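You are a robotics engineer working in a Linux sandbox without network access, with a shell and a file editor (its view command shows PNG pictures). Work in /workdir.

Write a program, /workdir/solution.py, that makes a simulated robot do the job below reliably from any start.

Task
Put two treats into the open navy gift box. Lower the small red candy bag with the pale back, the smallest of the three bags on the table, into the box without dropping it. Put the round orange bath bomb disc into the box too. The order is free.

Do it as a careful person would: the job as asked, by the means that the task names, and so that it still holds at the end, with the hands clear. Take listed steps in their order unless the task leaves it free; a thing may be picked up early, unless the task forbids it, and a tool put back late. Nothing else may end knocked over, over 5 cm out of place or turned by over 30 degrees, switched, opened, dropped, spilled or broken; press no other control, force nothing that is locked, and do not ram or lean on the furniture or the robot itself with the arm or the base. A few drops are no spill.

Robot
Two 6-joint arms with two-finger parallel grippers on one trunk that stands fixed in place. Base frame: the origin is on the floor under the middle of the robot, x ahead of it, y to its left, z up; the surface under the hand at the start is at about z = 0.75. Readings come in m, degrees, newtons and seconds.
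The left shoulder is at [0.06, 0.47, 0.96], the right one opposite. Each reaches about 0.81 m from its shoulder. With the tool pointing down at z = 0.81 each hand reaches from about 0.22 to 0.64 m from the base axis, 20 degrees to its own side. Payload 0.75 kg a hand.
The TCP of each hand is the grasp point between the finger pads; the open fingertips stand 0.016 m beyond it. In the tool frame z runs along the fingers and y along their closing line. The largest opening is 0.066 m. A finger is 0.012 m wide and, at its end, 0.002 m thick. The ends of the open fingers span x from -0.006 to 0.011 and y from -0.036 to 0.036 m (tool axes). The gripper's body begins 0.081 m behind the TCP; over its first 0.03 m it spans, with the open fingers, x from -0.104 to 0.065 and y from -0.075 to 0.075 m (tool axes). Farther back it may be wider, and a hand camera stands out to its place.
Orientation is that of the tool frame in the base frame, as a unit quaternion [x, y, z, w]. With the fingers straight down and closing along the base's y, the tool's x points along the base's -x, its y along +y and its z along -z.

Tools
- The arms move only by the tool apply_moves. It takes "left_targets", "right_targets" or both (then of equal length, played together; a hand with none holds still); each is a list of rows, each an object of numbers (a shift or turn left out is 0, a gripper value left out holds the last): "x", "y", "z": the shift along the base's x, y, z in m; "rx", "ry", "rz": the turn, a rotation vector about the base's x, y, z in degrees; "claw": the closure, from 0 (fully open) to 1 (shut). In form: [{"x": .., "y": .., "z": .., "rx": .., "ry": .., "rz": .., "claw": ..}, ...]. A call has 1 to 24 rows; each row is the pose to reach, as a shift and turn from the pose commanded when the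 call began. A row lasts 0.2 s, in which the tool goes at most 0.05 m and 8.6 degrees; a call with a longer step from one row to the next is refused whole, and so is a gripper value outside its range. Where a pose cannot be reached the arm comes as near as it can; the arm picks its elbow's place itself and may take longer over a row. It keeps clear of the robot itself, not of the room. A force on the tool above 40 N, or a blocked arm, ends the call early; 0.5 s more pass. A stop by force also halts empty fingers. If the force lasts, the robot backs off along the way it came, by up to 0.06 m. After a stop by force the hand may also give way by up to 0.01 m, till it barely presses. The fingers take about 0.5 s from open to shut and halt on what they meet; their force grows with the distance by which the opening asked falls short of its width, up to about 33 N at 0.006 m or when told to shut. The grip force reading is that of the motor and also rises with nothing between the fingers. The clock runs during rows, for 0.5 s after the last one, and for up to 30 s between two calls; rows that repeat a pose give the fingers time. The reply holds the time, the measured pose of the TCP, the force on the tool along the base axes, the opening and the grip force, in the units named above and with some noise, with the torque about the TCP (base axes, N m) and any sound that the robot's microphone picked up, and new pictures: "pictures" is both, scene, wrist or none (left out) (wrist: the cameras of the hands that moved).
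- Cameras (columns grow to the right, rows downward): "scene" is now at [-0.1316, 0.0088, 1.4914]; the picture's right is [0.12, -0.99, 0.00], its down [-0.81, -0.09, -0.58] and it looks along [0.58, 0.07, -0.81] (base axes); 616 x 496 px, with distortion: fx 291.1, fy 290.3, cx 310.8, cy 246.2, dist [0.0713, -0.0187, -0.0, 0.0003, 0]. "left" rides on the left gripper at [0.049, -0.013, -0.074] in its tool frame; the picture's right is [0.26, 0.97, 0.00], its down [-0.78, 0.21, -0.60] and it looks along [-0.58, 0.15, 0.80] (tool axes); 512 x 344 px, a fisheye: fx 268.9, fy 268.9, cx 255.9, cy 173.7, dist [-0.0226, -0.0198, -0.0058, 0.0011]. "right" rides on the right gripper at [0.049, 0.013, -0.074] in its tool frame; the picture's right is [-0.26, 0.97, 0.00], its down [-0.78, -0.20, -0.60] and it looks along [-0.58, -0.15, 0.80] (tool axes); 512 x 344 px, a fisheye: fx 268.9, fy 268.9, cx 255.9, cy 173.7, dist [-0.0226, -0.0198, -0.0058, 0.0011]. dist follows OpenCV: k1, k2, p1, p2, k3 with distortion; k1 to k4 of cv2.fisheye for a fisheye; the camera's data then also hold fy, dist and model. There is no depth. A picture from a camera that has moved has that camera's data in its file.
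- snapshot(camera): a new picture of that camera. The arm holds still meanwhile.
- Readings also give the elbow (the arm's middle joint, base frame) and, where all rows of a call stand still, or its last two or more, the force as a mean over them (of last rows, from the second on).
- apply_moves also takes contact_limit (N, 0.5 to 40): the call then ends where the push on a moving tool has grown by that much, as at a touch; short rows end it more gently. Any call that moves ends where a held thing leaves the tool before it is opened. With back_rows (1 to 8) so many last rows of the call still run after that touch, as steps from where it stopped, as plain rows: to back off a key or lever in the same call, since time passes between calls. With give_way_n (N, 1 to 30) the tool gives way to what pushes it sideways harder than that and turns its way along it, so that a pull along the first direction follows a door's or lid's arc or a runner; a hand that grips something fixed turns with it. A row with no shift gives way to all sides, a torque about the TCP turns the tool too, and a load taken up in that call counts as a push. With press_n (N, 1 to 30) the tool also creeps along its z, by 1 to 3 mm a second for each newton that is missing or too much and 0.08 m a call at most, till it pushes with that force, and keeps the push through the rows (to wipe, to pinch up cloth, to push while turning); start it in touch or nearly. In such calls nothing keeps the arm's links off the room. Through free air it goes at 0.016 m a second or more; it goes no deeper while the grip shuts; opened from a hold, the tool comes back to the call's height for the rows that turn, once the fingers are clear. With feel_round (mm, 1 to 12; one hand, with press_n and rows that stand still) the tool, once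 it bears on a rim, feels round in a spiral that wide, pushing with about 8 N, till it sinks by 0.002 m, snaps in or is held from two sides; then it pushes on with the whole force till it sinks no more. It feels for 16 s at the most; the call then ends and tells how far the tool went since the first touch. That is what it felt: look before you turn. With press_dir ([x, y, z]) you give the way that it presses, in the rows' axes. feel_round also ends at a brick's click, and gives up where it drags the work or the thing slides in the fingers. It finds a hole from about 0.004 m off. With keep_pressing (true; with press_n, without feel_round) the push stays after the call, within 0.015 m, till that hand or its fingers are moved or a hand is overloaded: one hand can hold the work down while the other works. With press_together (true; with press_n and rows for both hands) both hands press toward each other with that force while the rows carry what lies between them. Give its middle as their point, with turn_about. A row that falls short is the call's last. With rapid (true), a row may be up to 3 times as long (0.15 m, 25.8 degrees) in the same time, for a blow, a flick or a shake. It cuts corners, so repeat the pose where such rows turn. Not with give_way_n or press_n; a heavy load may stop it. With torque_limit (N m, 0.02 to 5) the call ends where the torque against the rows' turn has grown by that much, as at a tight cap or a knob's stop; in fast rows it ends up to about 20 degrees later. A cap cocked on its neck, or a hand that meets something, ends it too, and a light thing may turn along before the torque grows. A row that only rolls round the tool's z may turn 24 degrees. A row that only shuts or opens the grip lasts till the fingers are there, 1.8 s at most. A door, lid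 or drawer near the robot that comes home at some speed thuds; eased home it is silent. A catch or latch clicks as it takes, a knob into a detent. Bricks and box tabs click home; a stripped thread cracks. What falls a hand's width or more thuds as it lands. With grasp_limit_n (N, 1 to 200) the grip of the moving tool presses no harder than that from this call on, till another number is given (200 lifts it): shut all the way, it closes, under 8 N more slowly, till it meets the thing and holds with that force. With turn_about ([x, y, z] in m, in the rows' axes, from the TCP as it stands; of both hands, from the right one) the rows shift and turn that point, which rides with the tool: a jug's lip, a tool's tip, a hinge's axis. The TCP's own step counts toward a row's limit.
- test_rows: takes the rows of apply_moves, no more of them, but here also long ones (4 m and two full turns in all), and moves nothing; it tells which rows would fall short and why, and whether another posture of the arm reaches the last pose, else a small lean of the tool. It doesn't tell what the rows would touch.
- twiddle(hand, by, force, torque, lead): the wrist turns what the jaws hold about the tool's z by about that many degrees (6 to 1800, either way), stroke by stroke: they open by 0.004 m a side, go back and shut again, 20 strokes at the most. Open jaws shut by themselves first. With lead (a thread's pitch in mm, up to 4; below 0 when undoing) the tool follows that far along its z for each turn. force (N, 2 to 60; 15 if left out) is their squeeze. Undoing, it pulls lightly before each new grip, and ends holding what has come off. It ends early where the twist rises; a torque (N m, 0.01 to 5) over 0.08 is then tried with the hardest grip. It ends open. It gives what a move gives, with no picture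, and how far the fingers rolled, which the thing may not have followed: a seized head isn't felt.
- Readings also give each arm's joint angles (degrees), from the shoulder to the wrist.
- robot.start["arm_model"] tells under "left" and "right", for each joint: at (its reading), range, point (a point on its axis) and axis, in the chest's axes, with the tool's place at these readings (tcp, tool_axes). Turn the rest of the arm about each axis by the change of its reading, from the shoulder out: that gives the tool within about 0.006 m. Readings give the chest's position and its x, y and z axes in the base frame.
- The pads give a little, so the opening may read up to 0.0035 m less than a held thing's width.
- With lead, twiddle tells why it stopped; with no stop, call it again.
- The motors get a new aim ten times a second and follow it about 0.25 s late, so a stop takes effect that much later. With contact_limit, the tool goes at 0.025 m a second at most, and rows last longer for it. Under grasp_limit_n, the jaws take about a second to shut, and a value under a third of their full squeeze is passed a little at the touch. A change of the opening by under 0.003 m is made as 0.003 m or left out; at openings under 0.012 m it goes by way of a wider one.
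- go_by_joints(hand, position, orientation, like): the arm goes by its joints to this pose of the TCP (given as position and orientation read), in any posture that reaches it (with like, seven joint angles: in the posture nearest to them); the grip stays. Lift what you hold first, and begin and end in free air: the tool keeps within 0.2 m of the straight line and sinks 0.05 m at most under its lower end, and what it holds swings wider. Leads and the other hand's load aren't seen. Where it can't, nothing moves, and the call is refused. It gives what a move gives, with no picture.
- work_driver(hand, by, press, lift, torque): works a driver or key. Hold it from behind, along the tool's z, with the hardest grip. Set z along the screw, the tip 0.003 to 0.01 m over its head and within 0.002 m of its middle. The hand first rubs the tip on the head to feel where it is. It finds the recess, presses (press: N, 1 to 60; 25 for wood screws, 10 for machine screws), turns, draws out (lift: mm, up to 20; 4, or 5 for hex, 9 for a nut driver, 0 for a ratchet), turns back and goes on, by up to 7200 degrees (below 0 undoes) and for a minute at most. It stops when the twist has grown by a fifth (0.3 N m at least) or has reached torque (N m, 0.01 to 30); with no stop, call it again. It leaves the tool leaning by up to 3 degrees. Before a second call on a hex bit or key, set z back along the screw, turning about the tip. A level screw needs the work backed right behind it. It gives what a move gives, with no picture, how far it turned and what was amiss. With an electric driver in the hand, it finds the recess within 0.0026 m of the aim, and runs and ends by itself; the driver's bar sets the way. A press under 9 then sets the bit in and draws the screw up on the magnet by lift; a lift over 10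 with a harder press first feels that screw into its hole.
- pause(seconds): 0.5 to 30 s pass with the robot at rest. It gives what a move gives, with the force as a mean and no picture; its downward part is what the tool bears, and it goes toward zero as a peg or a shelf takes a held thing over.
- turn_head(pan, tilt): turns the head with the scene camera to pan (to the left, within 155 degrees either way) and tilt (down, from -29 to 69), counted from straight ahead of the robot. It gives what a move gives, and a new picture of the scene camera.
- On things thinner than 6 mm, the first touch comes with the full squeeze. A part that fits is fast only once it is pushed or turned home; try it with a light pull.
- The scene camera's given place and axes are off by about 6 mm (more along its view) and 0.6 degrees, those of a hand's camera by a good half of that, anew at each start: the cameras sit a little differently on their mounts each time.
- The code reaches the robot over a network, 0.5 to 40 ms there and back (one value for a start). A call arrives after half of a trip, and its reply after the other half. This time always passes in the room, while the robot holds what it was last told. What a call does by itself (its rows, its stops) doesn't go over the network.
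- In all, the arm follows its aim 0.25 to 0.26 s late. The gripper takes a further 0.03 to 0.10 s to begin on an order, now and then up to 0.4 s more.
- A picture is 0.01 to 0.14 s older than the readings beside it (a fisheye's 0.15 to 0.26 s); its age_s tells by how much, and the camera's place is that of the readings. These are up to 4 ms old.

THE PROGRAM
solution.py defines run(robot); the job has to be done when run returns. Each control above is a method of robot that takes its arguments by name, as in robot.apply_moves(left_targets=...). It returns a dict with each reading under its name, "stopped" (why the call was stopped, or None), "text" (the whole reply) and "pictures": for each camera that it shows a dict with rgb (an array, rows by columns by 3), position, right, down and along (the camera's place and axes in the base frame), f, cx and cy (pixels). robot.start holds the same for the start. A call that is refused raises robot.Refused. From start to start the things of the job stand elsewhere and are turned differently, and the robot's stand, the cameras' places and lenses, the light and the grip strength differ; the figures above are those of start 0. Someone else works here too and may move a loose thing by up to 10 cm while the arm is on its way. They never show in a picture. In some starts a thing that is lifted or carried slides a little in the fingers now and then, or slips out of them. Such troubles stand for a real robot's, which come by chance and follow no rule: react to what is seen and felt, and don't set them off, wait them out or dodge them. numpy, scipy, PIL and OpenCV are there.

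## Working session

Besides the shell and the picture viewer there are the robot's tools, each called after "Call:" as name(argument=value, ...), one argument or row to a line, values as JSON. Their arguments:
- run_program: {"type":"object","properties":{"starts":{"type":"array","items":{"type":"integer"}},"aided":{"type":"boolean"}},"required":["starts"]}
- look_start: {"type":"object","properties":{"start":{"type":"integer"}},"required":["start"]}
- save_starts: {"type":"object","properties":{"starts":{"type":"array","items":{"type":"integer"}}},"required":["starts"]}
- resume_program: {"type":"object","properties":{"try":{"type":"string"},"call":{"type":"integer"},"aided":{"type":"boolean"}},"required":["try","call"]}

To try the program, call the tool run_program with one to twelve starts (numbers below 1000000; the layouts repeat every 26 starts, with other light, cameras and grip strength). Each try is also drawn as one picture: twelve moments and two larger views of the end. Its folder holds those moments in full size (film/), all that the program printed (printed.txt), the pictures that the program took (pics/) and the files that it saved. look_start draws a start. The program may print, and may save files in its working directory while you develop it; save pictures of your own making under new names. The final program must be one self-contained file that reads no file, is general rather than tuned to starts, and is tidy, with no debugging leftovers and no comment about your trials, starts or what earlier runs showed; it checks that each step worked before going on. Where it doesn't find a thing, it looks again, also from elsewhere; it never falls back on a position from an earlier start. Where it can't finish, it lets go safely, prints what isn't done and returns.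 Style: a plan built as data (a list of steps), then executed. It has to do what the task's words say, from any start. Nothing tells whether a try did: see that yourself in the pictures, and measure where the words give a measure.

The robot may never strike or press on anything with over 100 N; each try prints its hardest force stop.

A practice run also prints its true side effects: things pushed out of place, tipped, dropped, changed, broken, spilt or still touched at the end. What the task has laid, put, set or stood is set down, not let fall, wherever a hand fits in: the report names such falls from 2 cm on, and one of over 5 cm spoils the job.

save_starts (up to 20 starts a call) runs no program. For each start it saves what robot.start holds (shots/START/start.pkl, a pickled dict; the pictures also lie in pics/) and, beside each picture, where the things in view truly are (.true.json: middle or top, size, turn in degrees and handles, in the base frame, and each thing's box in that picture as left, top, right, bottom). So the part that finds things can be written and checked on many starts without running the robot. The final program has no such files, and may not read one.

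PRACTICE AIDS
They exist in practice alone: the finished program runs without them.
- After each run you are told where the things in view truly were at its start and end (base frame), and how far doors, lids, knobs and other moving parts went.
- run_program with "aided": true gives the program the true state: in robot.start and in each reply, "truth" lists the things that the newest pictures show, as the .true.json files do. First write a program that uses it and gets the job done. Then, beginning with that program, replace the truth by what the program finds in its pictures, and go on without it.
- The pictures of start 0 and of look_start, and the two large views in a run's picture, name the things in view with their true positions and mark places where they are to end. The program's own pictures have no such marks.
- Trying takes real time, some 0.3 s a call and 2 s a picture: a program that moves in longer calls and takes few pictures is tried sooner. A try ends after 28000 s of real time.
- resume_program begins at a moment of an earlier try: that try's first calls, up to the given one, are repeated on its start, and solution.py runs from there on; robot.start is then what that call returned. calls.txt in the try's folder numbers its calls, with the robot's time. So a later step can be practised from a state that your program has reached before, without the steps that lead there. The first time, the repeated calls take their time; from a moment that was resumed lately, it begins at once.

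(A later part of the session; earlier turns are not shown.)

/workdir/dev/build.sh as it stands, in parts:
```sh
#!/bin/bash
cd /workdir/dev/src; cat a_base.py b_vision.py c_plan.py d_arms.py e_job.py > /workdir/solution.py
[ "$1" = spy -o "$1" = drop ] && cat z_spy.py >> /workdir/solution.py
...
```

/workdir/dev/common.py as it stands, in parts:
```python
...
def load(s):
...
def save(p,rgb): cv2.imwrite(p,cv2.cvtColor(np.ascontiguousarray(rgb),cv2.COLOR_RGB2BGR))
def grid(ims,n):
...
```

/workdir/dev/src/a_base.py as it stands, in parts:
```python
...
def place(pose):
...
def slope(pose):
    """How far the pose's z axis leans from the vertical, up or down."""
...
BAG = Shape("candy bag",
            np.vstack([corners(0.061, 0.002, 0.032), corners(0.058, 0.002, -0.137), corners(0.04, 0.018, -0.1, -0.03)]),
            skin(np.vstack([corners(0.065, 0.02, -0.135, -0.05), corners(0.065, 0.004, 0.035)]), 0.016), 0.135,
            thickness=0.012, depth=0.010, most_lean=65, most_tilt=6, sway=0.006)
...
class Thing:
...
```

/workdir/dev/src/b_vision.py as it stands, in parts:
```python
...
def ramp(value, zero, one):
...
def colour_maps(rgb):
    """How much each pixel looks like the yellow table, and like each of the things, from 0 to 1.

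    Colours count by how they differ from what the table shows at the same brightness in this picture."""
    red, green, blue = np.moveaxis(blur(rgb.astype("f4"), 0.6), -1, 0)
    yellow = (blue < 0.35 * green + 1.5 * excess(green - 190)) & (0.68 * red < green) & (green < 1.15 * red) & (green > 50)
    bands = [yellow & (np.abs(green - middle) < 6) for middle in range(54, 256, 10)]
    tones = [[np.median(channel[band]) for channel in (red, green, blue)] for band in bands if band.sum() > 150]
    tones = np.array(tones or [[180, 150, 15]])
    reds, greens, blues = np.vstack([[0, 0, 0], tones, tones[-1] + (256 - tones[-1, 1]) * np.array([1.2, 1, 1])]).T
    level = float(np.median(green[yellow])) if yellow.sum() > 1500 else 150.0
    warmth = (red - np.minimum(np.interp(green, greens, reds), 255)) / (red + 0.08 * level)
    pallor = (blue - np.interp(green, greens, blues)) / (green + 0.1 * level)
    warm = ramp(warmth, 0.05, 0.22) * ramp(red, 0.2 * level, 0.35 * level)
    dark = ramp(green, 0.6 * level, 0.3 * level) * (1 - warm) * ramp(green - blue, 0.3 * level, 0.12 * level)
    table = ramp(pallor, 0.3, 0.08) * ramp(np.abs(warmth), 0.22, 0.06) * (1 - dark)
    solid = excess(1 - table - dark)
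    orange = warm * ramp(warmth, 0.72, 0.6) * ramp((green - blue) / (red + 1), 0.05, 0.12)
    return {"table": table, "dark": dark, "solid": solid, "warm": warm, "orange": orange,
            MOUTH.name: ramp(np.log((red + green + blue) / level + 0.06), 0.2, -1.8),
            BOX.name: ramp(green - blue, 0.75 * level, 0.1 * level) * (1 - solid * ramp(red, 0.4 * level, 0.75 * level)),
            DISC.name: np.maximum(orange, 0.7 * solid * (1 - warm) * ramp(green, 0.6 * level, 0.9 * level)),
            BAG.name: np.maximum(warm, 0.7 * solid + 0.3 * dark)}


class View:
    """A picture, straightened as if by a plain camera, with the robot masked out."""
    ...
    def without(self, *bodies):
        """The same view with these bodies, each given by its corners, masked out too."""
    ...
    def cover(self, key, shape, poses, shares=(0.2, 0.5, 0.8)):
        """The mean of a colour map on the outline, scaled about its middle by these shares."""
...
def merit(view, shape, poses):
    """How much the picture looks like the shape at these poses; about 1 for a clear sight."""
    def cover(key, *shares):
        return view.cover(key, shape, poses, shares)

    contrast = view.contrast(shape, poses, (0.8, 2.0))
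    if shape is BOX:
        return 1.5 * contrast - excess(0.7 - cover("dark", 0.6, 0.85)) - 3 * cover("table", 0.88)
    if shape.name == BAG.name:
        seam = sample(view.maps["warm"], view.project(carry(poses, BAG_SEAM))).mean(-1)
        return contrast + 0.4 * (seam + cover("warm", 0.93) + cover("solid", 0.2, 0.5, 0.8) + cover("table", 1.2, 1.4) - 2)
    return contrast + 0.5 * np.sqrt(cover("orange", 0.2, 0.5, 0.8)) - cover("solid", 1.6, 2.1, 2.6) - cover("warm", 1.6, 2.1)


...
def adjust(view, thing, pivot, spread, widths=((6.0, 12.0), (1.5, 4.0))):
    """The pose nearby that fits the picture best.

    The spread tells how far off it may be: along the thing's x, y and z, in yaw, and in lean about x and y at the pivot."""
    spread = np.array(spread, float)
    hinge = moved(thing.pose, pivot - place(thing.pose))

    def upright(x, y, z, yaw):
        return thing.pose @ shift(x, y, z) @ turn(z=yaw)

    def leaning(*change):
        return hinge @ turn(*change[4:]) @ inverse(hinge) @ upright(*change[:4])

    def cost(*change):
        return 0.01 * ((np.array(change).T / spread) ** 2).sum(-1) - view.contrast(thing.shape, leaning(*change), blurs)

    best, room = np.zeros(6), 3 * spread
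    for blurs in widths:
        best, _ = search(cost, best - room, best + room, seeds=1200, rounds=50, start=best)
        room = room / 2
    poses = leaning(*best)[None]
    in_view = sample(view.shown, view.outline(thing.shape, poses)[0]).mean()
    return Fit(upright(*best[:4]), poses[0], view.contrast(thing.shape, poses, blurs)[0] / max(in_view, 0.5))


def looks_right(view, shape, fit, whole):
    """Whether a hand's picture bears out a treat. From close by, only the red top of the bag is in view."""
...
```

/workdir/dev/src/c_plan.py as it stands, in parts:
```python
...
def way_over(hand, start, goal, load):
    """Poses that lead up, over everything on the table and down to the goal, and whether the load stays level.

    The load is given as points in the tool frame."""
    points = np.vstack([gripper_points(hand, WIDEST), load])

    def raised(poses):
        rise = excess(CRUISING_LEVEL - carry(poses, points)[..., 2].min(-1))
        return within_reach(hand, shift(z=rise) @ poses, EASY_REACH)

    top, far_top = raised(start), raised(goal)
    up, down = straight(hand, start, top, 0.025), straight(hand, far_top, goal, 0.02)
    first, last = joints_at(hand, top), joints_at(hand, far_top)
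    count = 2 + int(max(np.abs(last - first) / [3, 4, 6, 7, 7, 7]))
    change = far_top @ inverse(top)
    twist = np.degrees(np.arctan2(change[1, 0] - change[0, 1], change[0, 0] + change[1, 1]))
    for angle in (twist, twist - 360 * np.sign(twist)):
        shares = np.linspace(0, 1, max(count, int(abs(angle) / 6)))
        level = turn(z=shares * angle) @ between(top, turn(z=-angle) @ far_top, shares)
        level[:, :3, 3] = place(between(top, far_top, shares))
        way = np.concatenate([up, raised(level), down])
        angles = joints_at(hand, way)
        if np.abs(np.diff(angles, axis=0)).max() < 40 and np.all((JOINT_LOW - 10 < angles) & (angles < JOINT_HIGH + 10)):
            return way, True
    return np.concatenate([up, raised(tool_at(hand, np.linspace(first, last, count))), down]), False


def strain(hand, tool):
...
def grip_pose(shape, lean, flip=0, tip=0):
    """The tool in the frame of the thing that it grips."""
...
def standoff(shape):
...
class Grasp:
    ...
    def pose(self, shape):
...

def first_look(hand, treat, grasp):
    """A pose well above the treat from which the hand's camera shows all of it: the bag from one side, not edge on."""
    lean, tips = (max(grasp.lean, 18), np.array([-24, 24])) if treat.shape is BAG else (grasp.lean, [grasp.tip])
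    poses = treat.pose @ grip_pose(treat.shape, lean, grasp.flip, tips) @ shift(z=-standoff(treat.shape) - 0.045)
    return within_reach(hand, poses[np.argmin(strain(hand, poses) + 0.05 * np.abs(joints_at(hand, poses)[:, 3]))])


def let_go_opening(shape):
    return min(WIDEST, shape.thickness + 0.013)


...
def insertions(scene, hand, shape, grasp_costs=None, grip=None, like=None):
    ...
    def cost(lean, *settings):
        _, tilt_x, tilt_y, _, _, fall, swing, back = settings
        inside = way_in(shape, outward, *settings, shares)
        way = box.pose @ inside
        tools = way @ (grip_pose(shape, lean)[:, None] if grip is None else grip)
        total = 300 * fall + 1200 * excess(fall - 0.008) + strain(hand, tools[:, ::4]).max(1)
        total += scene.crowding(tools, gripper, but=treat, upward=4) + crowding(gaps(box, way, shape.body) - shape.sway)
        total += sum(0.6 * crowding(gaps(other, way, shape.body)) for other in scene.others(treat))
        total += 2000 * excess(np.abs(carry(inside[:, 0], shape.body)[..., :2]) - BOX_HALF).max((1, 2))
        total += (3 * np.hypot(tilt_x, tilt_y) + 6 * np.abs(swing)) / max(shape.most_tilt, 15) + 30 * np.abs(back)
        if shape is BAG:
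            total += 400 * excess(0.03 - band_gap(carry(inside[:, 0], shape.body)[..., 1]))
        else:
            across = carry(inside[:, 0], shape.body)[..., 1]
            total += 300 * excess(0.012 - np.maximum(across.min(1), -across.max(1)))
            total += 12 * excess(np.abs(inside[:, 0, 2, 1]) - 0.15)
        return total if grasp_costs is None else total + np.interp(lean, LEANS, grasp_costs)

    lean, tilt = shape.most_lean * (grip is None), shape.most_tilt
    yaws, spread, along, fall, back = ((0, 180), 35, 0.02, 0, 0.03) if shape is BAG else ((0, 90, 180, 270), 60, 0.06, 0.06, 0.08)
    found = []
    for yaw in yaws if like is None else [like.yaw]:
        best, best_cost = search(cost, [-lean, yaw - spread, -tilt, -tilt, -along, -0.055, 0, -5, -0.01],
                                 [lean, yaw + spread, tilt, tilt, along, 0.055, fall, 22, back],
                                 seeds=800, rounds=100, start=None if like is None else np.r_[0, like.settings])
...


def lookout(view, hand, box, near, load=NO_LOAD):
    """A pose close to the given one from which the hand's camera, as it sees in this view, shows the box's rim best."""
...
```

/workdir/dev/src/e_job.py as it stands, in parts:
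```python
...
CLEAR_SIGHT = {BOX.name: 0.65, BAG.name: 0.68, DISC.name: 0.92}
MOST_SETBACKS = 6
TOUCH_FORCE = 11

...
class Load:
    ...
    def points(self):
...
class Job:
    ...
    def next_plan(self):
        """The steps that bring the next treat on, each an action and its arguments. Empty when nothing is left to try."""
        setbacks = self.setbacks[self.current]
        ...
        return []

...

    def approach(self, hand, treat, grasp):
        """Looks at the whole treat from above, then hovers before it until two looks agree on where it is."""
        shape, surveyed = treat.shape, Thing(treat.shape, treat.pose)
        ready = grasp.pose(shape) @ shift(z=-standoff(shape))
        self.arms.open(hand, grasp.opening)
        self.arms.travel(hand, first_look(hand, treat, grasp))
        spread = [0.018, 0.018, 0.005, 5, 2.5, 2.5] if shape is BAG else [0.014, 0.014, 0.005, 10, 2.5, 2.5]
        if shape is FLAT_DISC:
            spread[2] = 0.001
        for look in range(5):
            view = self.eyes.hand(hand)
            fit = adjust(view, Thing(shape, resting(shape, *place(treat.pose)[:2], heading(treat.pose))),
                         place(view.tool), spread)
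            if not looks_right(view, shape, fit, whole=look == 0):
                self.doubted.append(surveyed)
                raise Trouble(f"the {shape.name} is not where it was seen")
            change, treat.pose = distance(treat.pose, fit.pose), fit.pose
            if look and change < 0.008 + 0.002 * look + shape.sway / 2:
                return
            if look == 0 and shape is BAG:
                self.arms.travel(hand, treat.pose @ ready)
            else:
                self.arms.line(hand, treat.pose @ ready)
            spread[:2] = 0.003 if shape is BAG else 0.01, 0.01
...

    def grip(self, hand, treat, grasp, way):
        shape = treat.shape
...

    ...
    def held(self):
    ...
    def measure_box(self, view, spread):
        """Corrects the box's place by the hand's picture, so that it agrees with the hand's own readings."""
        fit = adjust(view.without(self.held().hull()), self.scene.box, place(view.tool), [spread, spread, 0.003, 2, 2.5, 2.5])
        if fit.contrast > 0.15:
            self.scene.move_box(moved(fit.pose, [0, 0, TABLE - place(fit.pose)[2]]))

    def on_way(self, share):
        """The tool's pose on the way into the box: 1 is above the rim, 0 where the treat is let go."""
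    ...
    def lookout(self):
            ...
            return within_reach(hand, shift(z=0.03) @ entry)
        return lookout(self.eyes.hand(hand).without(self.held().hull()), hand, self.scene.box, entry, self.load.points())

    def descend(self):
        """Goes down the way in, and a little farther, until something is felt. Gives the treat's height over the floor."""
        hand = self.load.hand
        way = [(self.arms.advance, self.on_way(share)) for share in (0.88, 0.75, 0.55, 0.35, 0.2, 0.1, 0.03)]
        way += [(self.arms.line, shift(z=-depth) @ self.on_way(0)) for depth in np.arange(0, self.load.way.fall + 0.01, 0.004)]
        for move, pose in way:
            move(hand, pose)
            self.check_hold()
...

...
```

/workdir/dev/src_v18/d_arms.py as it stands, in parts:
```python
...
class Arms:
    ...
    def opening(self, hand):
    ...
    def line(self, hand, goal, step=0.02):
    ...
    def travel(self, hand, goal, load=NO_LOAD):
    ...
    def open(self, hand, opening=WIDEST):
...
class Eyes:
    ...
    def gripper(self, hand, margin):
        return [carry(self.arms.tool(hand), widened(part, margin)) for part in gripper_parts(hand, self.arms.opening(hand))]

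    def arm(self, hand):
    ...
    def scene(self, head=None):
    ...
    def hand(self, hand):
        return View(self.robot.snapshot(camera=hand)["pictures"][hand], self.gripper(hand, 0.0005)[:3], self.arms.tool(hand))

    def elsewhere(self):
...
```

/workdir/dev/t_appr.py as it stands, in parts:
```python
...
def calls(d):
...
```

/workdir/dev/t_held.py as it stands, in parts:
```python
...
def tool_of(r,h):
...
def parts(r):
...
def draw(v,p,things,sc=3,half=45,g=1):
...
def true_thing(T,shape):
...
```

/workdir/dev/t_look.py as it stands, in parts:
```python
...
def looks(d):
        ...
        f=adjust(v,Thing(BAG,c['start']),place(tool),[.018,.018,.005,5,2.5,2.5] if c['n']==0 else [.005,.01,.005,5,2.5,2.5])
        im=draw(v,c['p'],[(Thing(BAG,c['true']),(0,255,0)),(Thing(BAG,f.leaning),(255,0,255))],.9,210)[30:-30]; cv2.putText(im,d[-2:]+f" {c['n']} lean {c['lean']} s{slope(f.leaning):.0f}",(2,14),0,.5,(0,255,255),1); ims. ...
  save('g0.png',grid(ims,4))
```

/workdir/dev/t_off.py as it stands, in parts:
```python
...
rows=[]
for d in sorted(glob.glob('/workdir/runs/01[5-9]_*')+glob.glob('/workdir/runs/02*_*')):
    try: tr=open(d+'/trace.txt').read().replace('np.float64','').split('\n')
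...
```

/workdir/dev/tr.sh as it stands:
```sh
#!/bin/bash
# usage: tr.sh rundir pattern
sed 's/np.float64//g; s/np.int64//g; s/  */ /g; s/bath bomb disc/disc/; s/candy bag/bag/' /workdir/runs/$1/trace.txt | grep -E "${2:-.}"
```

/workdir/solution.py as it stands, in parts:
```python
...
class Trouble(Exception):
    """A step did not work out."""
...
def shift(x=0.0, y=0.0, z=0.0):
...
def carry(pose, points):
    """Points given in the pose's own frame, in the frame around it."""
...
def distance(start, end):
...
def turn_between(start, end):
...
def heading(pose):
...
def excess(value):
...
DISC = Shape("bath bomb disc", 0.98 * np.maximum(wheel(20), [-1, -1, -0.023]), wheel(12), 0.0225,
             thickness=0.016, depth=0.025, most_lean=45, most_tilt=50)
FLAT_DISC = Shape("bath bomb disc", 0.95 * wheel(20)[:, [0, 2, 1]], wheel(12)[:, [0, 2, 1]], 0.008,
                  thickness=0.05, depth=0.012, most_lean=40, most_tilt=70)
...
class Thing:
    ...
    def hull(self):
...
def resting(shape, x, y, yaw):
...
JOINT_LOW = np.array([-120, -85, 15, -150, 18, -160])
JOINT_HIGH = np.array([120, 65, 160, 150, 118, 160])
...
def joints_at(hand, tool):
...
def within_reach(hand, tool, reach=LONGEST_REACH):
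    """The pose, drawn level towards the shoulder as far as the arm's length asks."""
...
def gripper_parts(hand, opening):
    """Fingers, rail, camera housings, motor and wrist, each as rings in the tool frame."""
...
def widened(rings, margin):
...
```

```bash
cd /workdir; dev/sm.sh 020 | cut -c1-330; cd dev; sed -i "s/glob.glob('\/workdir\/runs\/01\[5-9\]_\*')+glob.glob('\/workdir\/runs\/02\*_\*')/glob.glob('\/workdir\/runs\/'+sys.argv[1]+'_*')/" t_off.py; python3 t_off.py 020; echo; ./tr.sh 020_start85 '#' | grep -vE 'advance|candidates|renew' | sed -n '/best_route candy/,/ grip /p' | cut -c1-150
```

```text
== 020_start34
R bath right cost 4 lean 0 g 5 way right 4 ; W cost 6 180 1 -1 / -32 21 6 / 1 0 ;D h 10 plan 6 touch -60 2 Fz 17 err -2 3 -1 yaw 2 tilt 1/1 foot 0.763 ;seek_disc_in_box err -6 7 -5 yaw 4 tilt 0/0
R candy left cost 14 lean 35 g 12 way left 14 ; W cost 9 0 0 0 / 0 -36 0 / 0 0 ;D h -2 plan 0 touch 38 -10 Fz 11 err 9 0 1 yaw 4 tilt 1/2 foot 0.754 ;seek_bag_in_box True 0.32
== 020_start39
R bath right cost 13 lean 15 g 5 way right 13 ; W cost 10 177 3 0 / -11 22 8 / 7 0 ;D h 15 plan 8 touch -61 -51 Fz 18 err 1 -1 1 yaw -3 tilt 2/2 foot 0.766 ;seek_disc_in_box err -4 -4 -5 yaw -2 tilt 0/0
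R candy left cost 11 lean -25 g 10 way left 11 ; W cost 9 180 0 0 / -1 -31 0 / 3 0 ;D h -2 plan 0 touch -39 14 Fz 16 err 10 1 1 yaw 4 tilt 1/2 foot 0.753 ;seek_bag_in_box True 0.53
== 020_start41
R bath right cost 13 lean 0 g 7 way right 13 ; W cost 13 174 2 -7 / -28 23 8 / 7 0 ;D h 9 plan 8 touch -64 -60 Fz 16 err 0 -7 1 yaw 5 tilt 8/11 foot 0.758 ;STOP clock: 59.1 ;seek_disc_in_box err 2 -14 -5 yaw 6 tilt 0/0
R candy left cost 12 lean -35 g 11 way left 12 ; W cost 8 180 0 0 / 0 -34 0 / 0 0 ;D h 6 plan 0 touch -20 21 Fz 13 err -4 -5 9 yaw 0 tilt 1/1 foot 0.754 ;seek_bag_in_box True 0.39
== 020_start72
R bath right direct False cost 39 lean 0.0 g 0 way left 14
R bath left cost 17 lean 0 g 5 way left 17 ; W cost 15 12 5 18 / 8 26 8 / 6 0 ;D h 10 plan 8 touch -56 27 Fz 13 err 1 -1 4 yaw 2 tilt 19/20 foot 0.754 ;seek_disc_in_box err 0 0 -5 yaw 3 tilt 0/0
R candy left cost 13 lean 55 g 12 way left 13 ; W cost 8 0 -3 0 / 0 -33 0 / 0 0 ;D h -1 plan 0 touch 21 4 Fz 11 err -5 4 2 yaw -1 tilt 3/1 foot 0.753 ;seek_bag_in_box True 0.26
== 020_start82
R bath right direct False cost 29 lean 0.0 g 0 way left 4
R bath left cost 4 lean 0 g 4 way left 4 ;box_has_moved err -5 -6 0 yaw 0 tilt 0/0 ; W cost 3 0 -1 0 / 7 -12 0 / 0 0 ;D h 1 plan 0 touch 15 38 Fz 15 err 0 2 -3 yaw 2 tilt 2/2 foot 0.757 ;seek_disc_in_box err -3 3 -5 yaw 5 tilt 0/0
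R candy left cost 13 lean 0 g 7 way left 13 ; W cost 13 0 0 0 / -1 38 0 / 0 0 ;D h -3 plan 0 touch -23 35 Fz 14 err -13 -11 0 yaw -1 tilt 0/1 foot 0.754 ;seek_bag_in_box True 0.39
== 020_start85
R bath right cost 5 lean -5 g 8 way right 5 ; W cost 6 90 -5 1 / -18 25 4 / 6 0 ;D h 6 plan 4 touch -2 -96 Fz 12 err 0 9 -3 yaw 5 tilt 5/2 foot 0.762 ;seek_disc_in_box err 8 9 -5 yaw 6 tilt 0/0
R candy left cost 24 lean -55 g 18 way left 24 ;TROUBLE the bag is not where it was seen
R candy left cost 31 lean -40 g 13 way left 31 ;STOP clock: 127.9 ; W cost 22 180 -6 0 / -1 -39 0 / 8 0 ;D h -9 plan 0 touch -91 91 Fz 3 err 7 -7 -10 yaw 3 tilt 6/12 foot 0.752 ;seek_bag_in_box True 0.50
== 020_start90
R bath right cost 5 lean -5 g 8 way right 5 ; W cost 6 90 -2 5 / -26 24 3 / 1 0 ;D h 5 plan 3 touch 33 -21 Fz 14 err 4 5 5 yaw 3 tilt 5/5 foot 0.753 ;seek_disc_in_box err -1 8 -5 yaw 8 tilt 0/0
R candy left cost 15 lean 30 g 10 way left 15 ; W cost 11 0 0 0 / 0 -34 0 / 0 0 ;D h -2 plan 0 touch -15 18 Fz 16 err 3 -2 2 yaw 2 tilt 1/2 foot 0.754 ;seek_bag_in_box True 0.39
== 020_start96
R bath left cost 33 lean 40 g 8 way left 33 ; W cost 55 2 -6 -11 / 13 13 32 / 5 1 ;D h 37 plan 32 touch -99 48 Fz 14 err 4 -7 7 yaw 4 tilt 13/13 foot 0.779 ;seek_disc_in_box err 3 -12 -5 yaw 5 tilt 0/0
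R candy left cost 27 lean -55 g 22 way left 27 ; W cost 24 180 -6 -1 / 1 -37 0 / 7 -3 ;D h -1 plan 0 touch -44 19 Fz 8 err -12 -5 1 yaw 1 tilt 6/4 foot 0.753 ;seek_bag_in_box True 0.29
== 020_start97
R bath right cost 31 lean 15 g 8 way right 31 ; W cost 32 105 -9 7 / -32 -13 14 / 6 1 ;D h 22 plan 14 touch -50 -63 Fz 17 err 0 5 11 yaw 3 tilt 12/11 foot 0.762 ;seek_disc_in_box err 6 2 -5 yaw 2 tilt 0/0
R candy left cost 19 lean 45 g 13 way left 19 ; W cost 15 0 1 -1 / 1 37 0 / 3 0 ;D h -2 plan 0 touch 39 -34 Fz 7 err 1 4 0 yaw -1 tilt 1/0 foot 0.754 ;seek_bag_in_box True 0.43
== 020_start99
R bath right cost 4 lean 0 g 11 way right 4 ; W cost 5 180 -7 0 / -20 -30 1 / 0 0 ;D h 6 plan 1 touch -39 -31 Fz 13 err 2 -3 6 yaw 3 tilt 8/7 foot 0.754 ;seek_disc_in_box err 2 -3 -5 yaw 4 tilt 0/0
R candy left cost 11 lean -35 g 14 way left 11 ; W cost 13 180 0 0 / -2 30 0 / 9 0 ;D h 5 plan 0 touch -24 9 Fz 18 err 6 -1 7 yaw -3 tilt 2/2 foot 0.753 ;seek_bag_in_box True 0.58
== 020_start101
R bath right cost 24 lean 5 tip 8 open 0.051 g 25 way right 24 ; W cost 6 179 -7 2 / -26 -25 0 / 4 12 ;D h 2 plan 0 touch 53 -17 Fz 11 err -4 4 -8 yaw 4 tilt 8/7 foot 0.763 ;seek_disc_in_box err 2 1 -5 yaw 4 tilt 0/0
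R candy left cost 13 lean -50 g 15 way left 13 ; W cost 8 180 0 0 / -1 29 0 / 4 0 ;D h 2 plan 0 touch -16 12 Fz 17 err -17 5 5 yaw -3 tilt 1/4 foot 0.753 ;seek_bag_in_box True 0.42
== 020_start102
R bath right cost 13 lean 0 g 6 way right 13 ; W cost 12 180 -2 -11 / -33 21 8 / 7 0 ;D h 16 plan 8 touch -39 -38 Fz 13 err 4 -4 4 yaw 2 tilt 12/15 foot 0.761 ;seek_disc_in_box err 0 -10 -5 yaw 3 tilt 0/0
R candy left cost 13 lean -30 g 10 way left 13 ; W cost 12 180 -4 1 / -1 -39 0 / 0 0 ;D h -2 plan 0 touch -21 30 Fz 10 err -1 5 1 yaw -1 tilt 5/6 foot 0.753 ;seek_bag_in_box True 0.51
020/96 -55 off -1 z 0 w 12 [-6, -4] t [7] 2 | 20/101 -50 off 10 z 0 w 14 [8, 10, 10] t [6] 2 | 020/85 -40 off -5 z 4 w 16 [-5, -5] t [18] 3 | 020/41 -35 off 9 z -3 w 16 [7, 6] t [2] 2 | 020/99 -35 off 23 z 0 w 16 [23, 23] t [7] 3 | 20/102 -30 off 3 z -5 w 16 [0, 1] t [2] 2 | 020/39 -25 off 10 z 1 w 16 [7, 7] t [1] 2 | 020/82 0 off 4 z -9 w 18 [1, 3, 5] t [4] 2 | 020/90 30 off -3 z -11 w 16 [-2, -2] t [1] 3 | 020/34 35 off 11 z -3 w 16 [13, 12] t [1] 2 | 020/97 45 off 0 z -3 w 16 [-4, -1, 2] t [3] 2 | 020/72 55 off 3 z -13 w 15 [2, 3] t [4] 2 | 
 73.3 #45 best_route candy left direct True cost 24 lean -55 tip 0 open 0.066 g 18 way left 24
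 80.0 #47 adjust candy c 0.58 d 32 0 5 at 514 253 840 err 19 -10 5 yaw 4 tilt 0/0 warm 0.93
 85.2 #50 adjust candy c 0.12 d 6 -5 -1 at 521 248 834 err 26 -15 -1 yaw 4 tilt 0/0 warm 0.00
 85.2 #50 TROUBLE the bag is not where it was seen
 87.0 #51 recover empty
 93.9 #54 survey gift at 483 -68 816 err -9 -6 0 yaw 0 tilt 0/0 | bath at 470 -93 772 err 8 -4 -5 yaw 1 tilt 0/0 | candy at 483 253 835 err -12 -10 0 
 93.9 #54 best_route candy left direct True cost 31 lean -40 tip 0 open 0.066 g 13 way left 31
107.4 #57 adjust candy c 0.74 d 21 11 0 at 503 263 835 err 8 0 0 yaw 5 tilt 0/0 warm 0.92
111.6 #59 adjust candy c 0.37 d 3 -4 2 at 506 260 837 err 11 -3 2 yaw 5 tilt 0/0 warm 0.71
111.6 #59 approach l 533 296 935 F -28 4 -2 w 0.066
117.5 #64 grip l 510 263 897 F 26 -5 -2 w 0.0165 | held at 507 259 835 err 10 -1 0 yaw 2 tilt 1/0 foot 0.75
```

```bash
cd /workdir/dev; ./tr.sh 020_start85 | grep -vE 'candidates|_elbow|joint|right_' | sed -n '/#64 grip/,/descend/p' | cut -c1-170; cat > t_x.py <<'EOF'
from t_look import *
ims=[]
for c in list(looks('/workdir/runs/020_start85')):
    tool=tool_of(c['r'],c['hand']); v=View(c['p'],own(c['r'],c['hand']),tool)
    f=adjust(v,Thing(BAG,c['start']),place(tool),[.018,.018,.005,5,2.5,2.5] if c['n']==0 else [.003,.01,.005,5,2.5,2.5])
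    im=draw(v,c['p'],[(Thing(BAG,c['true']),(0,255,0)),(Thing(BAG,f.leaning),(255,0,255))],.9,210); cv2.putText(im,f" {c['n']} lean {c['lean']} s{slope(f.leaning):.0f}",(2,14),0,.5,(0,255,255),1); ims.append(im)
for k,t,c,p,r,T in calls('/workdir/runs/020_start85'):
    if k>64 and t=='line_up' and c=='scene':
        v=View(p,parts(r)); im=draw(v,p,[(Thing(BAG,true_thing(T,BAG)),(0,255,0))],3,63,.7); ims.append(im); print(k,r['left_grasp_force'],r['left_grip_width'])
save('g0.png',grid(ims,4))
EOF
python3 t_x.py
```

```text
117.5 #64 grip l 510 263 897 F 26 -5 -2 w 0.0165 | held at 507 259 835 err 10 -1 0 yaw 2 tilt 1/0 foot 0.75
118.8 #65 lift l 517 272 926 F -6 0 -11 w 0.0156 | held at 514 268 864 err 9 0 0 yaw 1 tilt 0/0 foot 0.779
118.8 #65 renew_way cost 24 180 -4 0 / -1 -39 0 / 8 0
125.2 #68 adjust candy c 0.63 d -6 -17 0 at 501 -69 1021 err 5 -7 -8 yaw 1 tilt 14/18 warm 0.91
125.2 #68 renew_way cost 25 180 -6 0 / -1 -39 0 / 8 0
127.9 #69 STOP clock: 127.9
left_position: [0.5019, -0.0272, 1.0426]
left_orientation: [0.603, 0.706, -0.19, 0.319]
left_contact_force: [-4.8, 3.5, -3.2]
left_ft_torque: [-0.04, -0.13, 0.11]
left_grip_width: 0.0156
left_grasp_force: 28.6
128.7 #71 adjust candy c 0.61 d -4 -6 0 at 509 -54 980 err 9 -8 -9 yaw 2 tilt 9/15 warm 0.90
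128.7 #71 renew_way cost 22 180 -6 0 / -1 -39 0 / 8 0
131.1 #73 adjust candy c 0.63 d -7 0 -1 at 506 -56 993 err 7 -8 -8 yaw 3 tilt 12/18 warm 0.91
131.1 #73 line_up l 497 -24 1053 F 28 -25 5 w 0.0156 | held at 506 -56 993 err 7 -8 -8 yaw 3 tilt 12/18 foot 0.903
132.6 #74 advance e -3 2 1 Fz -1 w 0.0156
133.6 #75 advance e -1 1 8 Fz -8 w 0.0156
134.9 #76 advance e -1 -1 4 Fz 4 w 0.0156
136.3 #77 advance e 2 -1 5 Fz -4 w 0.0156
137.5 #78 advance e 1 0 2 Fz 3 w 0.0156
138.4 #79 advance e -1 1 -2 Fz 2 w 0.0156
139.3 #80 advance e -2 1 -3 Fz -3 w 0.0156
141.5 #83 descend h -9 plan 0 touch -91 91 l 508 -39 896 F 2 -1 3 w 0.0156 | held at 512 -63 832 err 7 -7 -10 yaw 3 tilt 6/12 foot 0.752
68 28.8 0.0156
71 29.1 0.0156
73 28.9 0.0156
```

View /workdir/dev/g0.png

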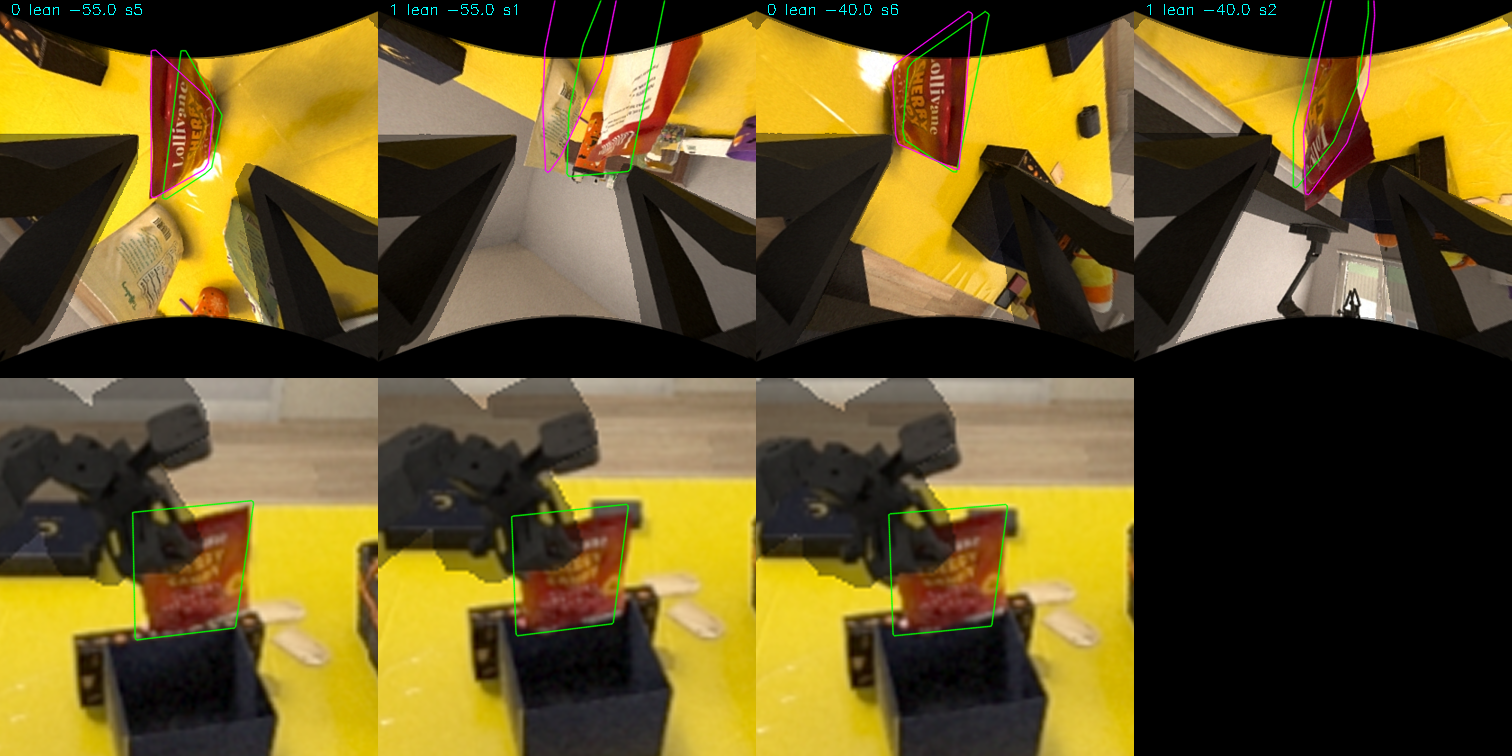

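```bash
cd /workdir/dev/src; python3 - <<'EOF'
import re
def sub(f,a,b):
    s=open(f).read(); assert s.count(a)==1,(f,a,s.count(a)); open(f,'w').write(s.replace(a,b))
def span(f,a,b,new):
    s=open(f).read(); i=s.index(a); j=s.index(b,i); open(f,'w').write(s[:i]+new+s[j:])
span('c_plan.py','def first_look(','def let_go_opening(','''def overlooks(hand, treat, grasp):
    """Poses of the tool in the treat's frame, well above it, from which the hand's camera shows all of it.

    The bag is seen from one side, which tells where its middle is, and then edge on."""
    def above(lean, tip):
        return grip_pose(treat.shape, lean, grasp.flip, tip) @ shift(z=-standoff(treat.shape) - 0.045)

    if treat.shape is not BAG:
        return [above(grasp.lean, grasp.tip)]
    sides = above(max(grasp.lean, 18), np.array([-24, 24]))
    tools = treat.pose @ sides
    easier = np.argmin(strain(hand, tools) + 0.05 * np.abs(joints_at(hand, tools)[:, 3]))
    return [sides[easier], above(max(grasp.lean, 10), grasp.tip)]


''')
span('e_job.py','    def approach(','    def grip(','''    def approach(self, hand, treat, grasp):
        """Looks at the whole treat from above, then hovers before it until two looks agree on where it is."""
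        shape, surveyed = treat.shape, Thing(treat.shape, treat.pose)
        above, ready = overlooks(hand, treat, grasp), grasp.pose(shape) @ shift(z=-standoff(shape))
        self.arms.open(hand, grasp.opening)
        for look, station in enumerate(above + 4 * [ready]):
            goal, hovers = within_reach(hand, treat.pose @ station), look + 1 - len(above)
            if look == 0 or np.linalg.norm(turn_between(self.arms.tool(hand), goal)) > 15:
                self.arms.travel(hand, goal)
            else:
                self.arms.line(hand, goal)
            view = self.eyes.hand(hand)
            expected = Thing(shape, resting(shape, *place(treat.pose)[:2], heading(treat.pose)))
            fit = adjust(view, expected, place(view.tool), [*LOOK_SPREADS[shape][look > 0], 2.5, 2.5])
            if not looks_right(view, shape, fit, whole=hovers < 1):
                self.doubted.append(surveyed)
                raise Trouble(f"the {shape.name} is not where it was seen")
            change, treat.pose = distance(treat.pose, fit.pose), fit.pose
            if hovers > 0 and change < 0.008 + 0.002 * hovers + shape.sway / 2:
                return
        raise Trouble(f"the {shape.name} does not keep still")

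''')
sub('e_job.py','''MOST_SETBACKS = 6
''','''# How far off a treat may be in x, y, z and yaw: at a hand's first look, and at the later ones.
LOOK_SPREADS = {BAG: ([0.018, 0.018, 0.005, 5], [0.003, 0.012, 0.005, 5]),
                DISC: ([0.014, 0.014, 0.005, 10], [0.01, 0.01, 0.005, 10]),
                FLAT_DISC: ([0.014, 0.014, 0.001, 1], [0.01, 0.01, 0.001, 1])}
MOST_SETBACKS = 6
''')
# long lines
sub('b_vision.py','''    yellow = (blue < 0.35 * green + 1.5 * excess(green - 190)) & (0.68 * red < green) & (green < 1.15 * red) & (green > 50)
''','''    yellow = (blue < 0.35 * green + 1.5 * excess(green - 190)) & (green > 50)
    yellow &= (0.68 * red < green) & (green < 1.15 * red)
''')
sub('b_vision.py','''    return {"table": table,''','''    bright = solid * ramp(red, 0.4 * level, 0.75 * level)
    return {"table": table,''')
sub('b_vision.py','(1 - solid * ramp(red, 0.4 * level, 0.75 * level)),','(1 - bright),')
sub('b_vision.py','''        return contrast + 0.4 * (seam + cover("warm", 0.93) + cover("solid", 0.2, 0.5, 0.8) + cover("table", 1.2, 1.4) - 2)
    return contrast + 0.5 * np.sqrt(cover("orange", 0.2, 0.5, 0.8)) - cover("solid", 1.6, 2.1, 2.6) - cover("warm", 1.6, 2.1)
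''','''        signs = seam + cover("warm", 0.93) + cover("solid", 0.2, 0.5, 0.8) + cover("table", 1.2, 1.4)
        return contrast + 0.4 * (signs - 2)
    clutter = cover("solid", 1.6, 2.1, 2.6) + cover("warm", 1.6, 2.1)
    return contrast + 0.5 * np.sqrt(cover("orange", 0.2, 0.5, 0.8)) - clutter
''')
sub('b_vision.py','    if shape.name == BAG.name:\n        seam','    if shape is BAG:\n        seam')
sub('b_vision.py','''    The spread tells how far off it may be: along the thing's x, y and z, in yaw, and in lean about x and y at the pivot."""''',
'''    The spread tells how far off it may be: along the thing's x, y and z, in yaw,
    and in lean about x and y at the pivot."""''')
sub('c_plan.py','''        if np.abs(np.diff(angles, axis=0)).max() < 40 and np.all((JOINT_LOW - 10 < angles) & (angles < JOINT_HIGH + 10)):
''','''        in_range = np.all((JOINT_LOW - 10 < angles) & (angles < JOINT_HIGH + 10))
        if in_range and np.abs(np.diff(angles, axis=0)).max() < 40:
''')
span('c_plan.py','    yaws, spread, along, fall, back =','    found = []','''    if shape is BAG:
        yaws, spread, along, fall, back = (0, 180), 35, 0.02, 0, 0.03
    else:
        yaws, spread, along, fall, back = (0, 90, 180, 270), 60, 0.06, 0.06, 0.08
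''')
sub('d_arms.py','''        return [carry(self.arms.tool(hand), widened(part, margin)) for part in gripper_parts(hand, self.arms.opening(hand))]
''','''        parts = gripper_parts(hand, self.arms.opening(hand))
        return [carry(self.arms.tool(hand), widened(part, margin)) for part in parts]
''')
sub('d_arms.py','''        return View(self.robot.snapshot(camera=hand)["pictures"][hand], self.gripper(hand, 0.0005)[:3], self.arms.tool(hand))
''','''        picture = self.robot.snapshot(camera=hand)["pictures"][hand]
        return View(picture, self.gripper(hand, 0.0005)[:3], self.arms.tool(hand))
''')
sub('e_job.py','"""The steps that bring the next treat on, each an action and its arguments. Empty when nothing is left to try."""','"""The steps that bring the next treat on, each an action and its arguments; none if nothing is left to try."""')
sub('e_job.py','''        fit = adjust(view.without(self.held().hull()), self.scene.box, place(view.tool), [spread, spread, 0.003, 2, 2.5, 2.5])
''','''        fit = adjust(view.without(self.held().hull()), self.scene.box, place(view.tool),
                     [spread, spread, 0.003, 2, 2.5, 2.5])
''')
sub('e_job.py','''        return lookout(self.eyes.hand(hand).without(self.held().hull()), hand, self.scene.box, entry, self.load.points())
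''','''        view = self.eyes.hand(hand).without(self.held().hull())
        return lookout(view, hand, self.scene.box, entry, self.load.points())
''')
sub('e_job.py','''        """Goes down the way in, and a little farther, until something is felt. Gives the treat's height over the floor."""
''','''        """Goes down the way in, and a little farther, until something is felt.

        Gives the treat's height over the box's floor."""
''')
sub('e_job.py','''        way += [(self.arms.line, shift(z=-depth) @ self.on_way(0)) for depth in np.arange(0, self.load.way.fall + 0.01, 0.004)]
''','''        way += [(self.arms.line, shift(z=-depth) @ self.on_way(0))
                for depth in np.arange(0, self.load.way.fall + 0.01, 0.004)]
''')
EOF
cd /workdir; dev/build.sh; awk 'length>120{print FNR": "length}' solution.py
python3 - <<'EOF'
import ast,collections,re
src=open('/workdir/solution.py').read(); t=ast.parse(src)
names=[n.name for n in ast.walk(t) if isinstance(n,(ast.FunctionDef,ast.ClassDef))]+[x.id for n in t.body if isinstance(n,ast.Assign) for tg in n.targets for x in ast.walk(tg) if isinstance(x,ast.Name)]
print('unused',[n for n in set(names) if len(re.findall(r'\b'+n+r'\b',src))<2])
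for f in ast.walk(t):
    if isinstance(f,ast.FunctionDef):
        st={x.id for x in ast.walk(f) if isinstance(x,ast.Name) and isinstance(x.ctx,ast.Store)}|{a.arg for a in f.args.args}
        ld={x.id for x in ast.walk(f) if isinstance(x,ast.Name) and isinstance(x.ctx,ast.Load)}
        if st-ld-{'_','self'}: print(f.name,st-ld-{'_','self'})
print(re.findall(r'#.*',src))
EOF
dev/build.sh drop "[('half','bath')]"
```

```text
1401 solution.py
unused ['run', 'slope']
['# ---------------------------------------------------------------- geometry', '# ---------------------------------------------------------------- the things', '# corners of the hull that a camera sees', '# points that must keep clear of other things', '# of the origin over what the thing rests on', '# between the fingers', '# of the origin beyond the TCP when it is held', '# of the tool about the closing line', '# of the thing as it is let go in the box', '# how loosely its place in the fingers is known', '# ---------------------------------------------------------------- the arms', '# ---------------------------------------------------------------- seeing', '# The far side is left out, as dark things may stand behind it. What is dark looks a pixel too small.', "# for a thing that stands upright, its lean being the hand's error", '# as it shows in the picture', '# along the part of the outline that is in view', '# ---------------------------------------------------------------- choosing poses', '# Costs count roughly in millimetres: of fall, of missing clearance and of overreach.', '# ---------------------------------------------------------------- moving', '# ---------------------------------------------------------------- the job', "# How far off a treat may be in x, y, z and yaw: at a hand's first look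, and at the later ones.", '# the thing that setbacks are counted against', "# the box's pose as the scene camera last saw it", '# treats known to be in the box, with their poses in its frame', '# treats that left the hand for an unknown place', '# things that a closer look did not bear out', '# poses in which a hand has gone for a treat', '# ------------------------------------------------------------ planning', '# ------------------------------------------------------------ looking', '# ------------------------------------------------------------ taking', '# ------------------------------------------------------------ placing', '# ------------------------------------------------------------ trouble']
1482 solution.py
```

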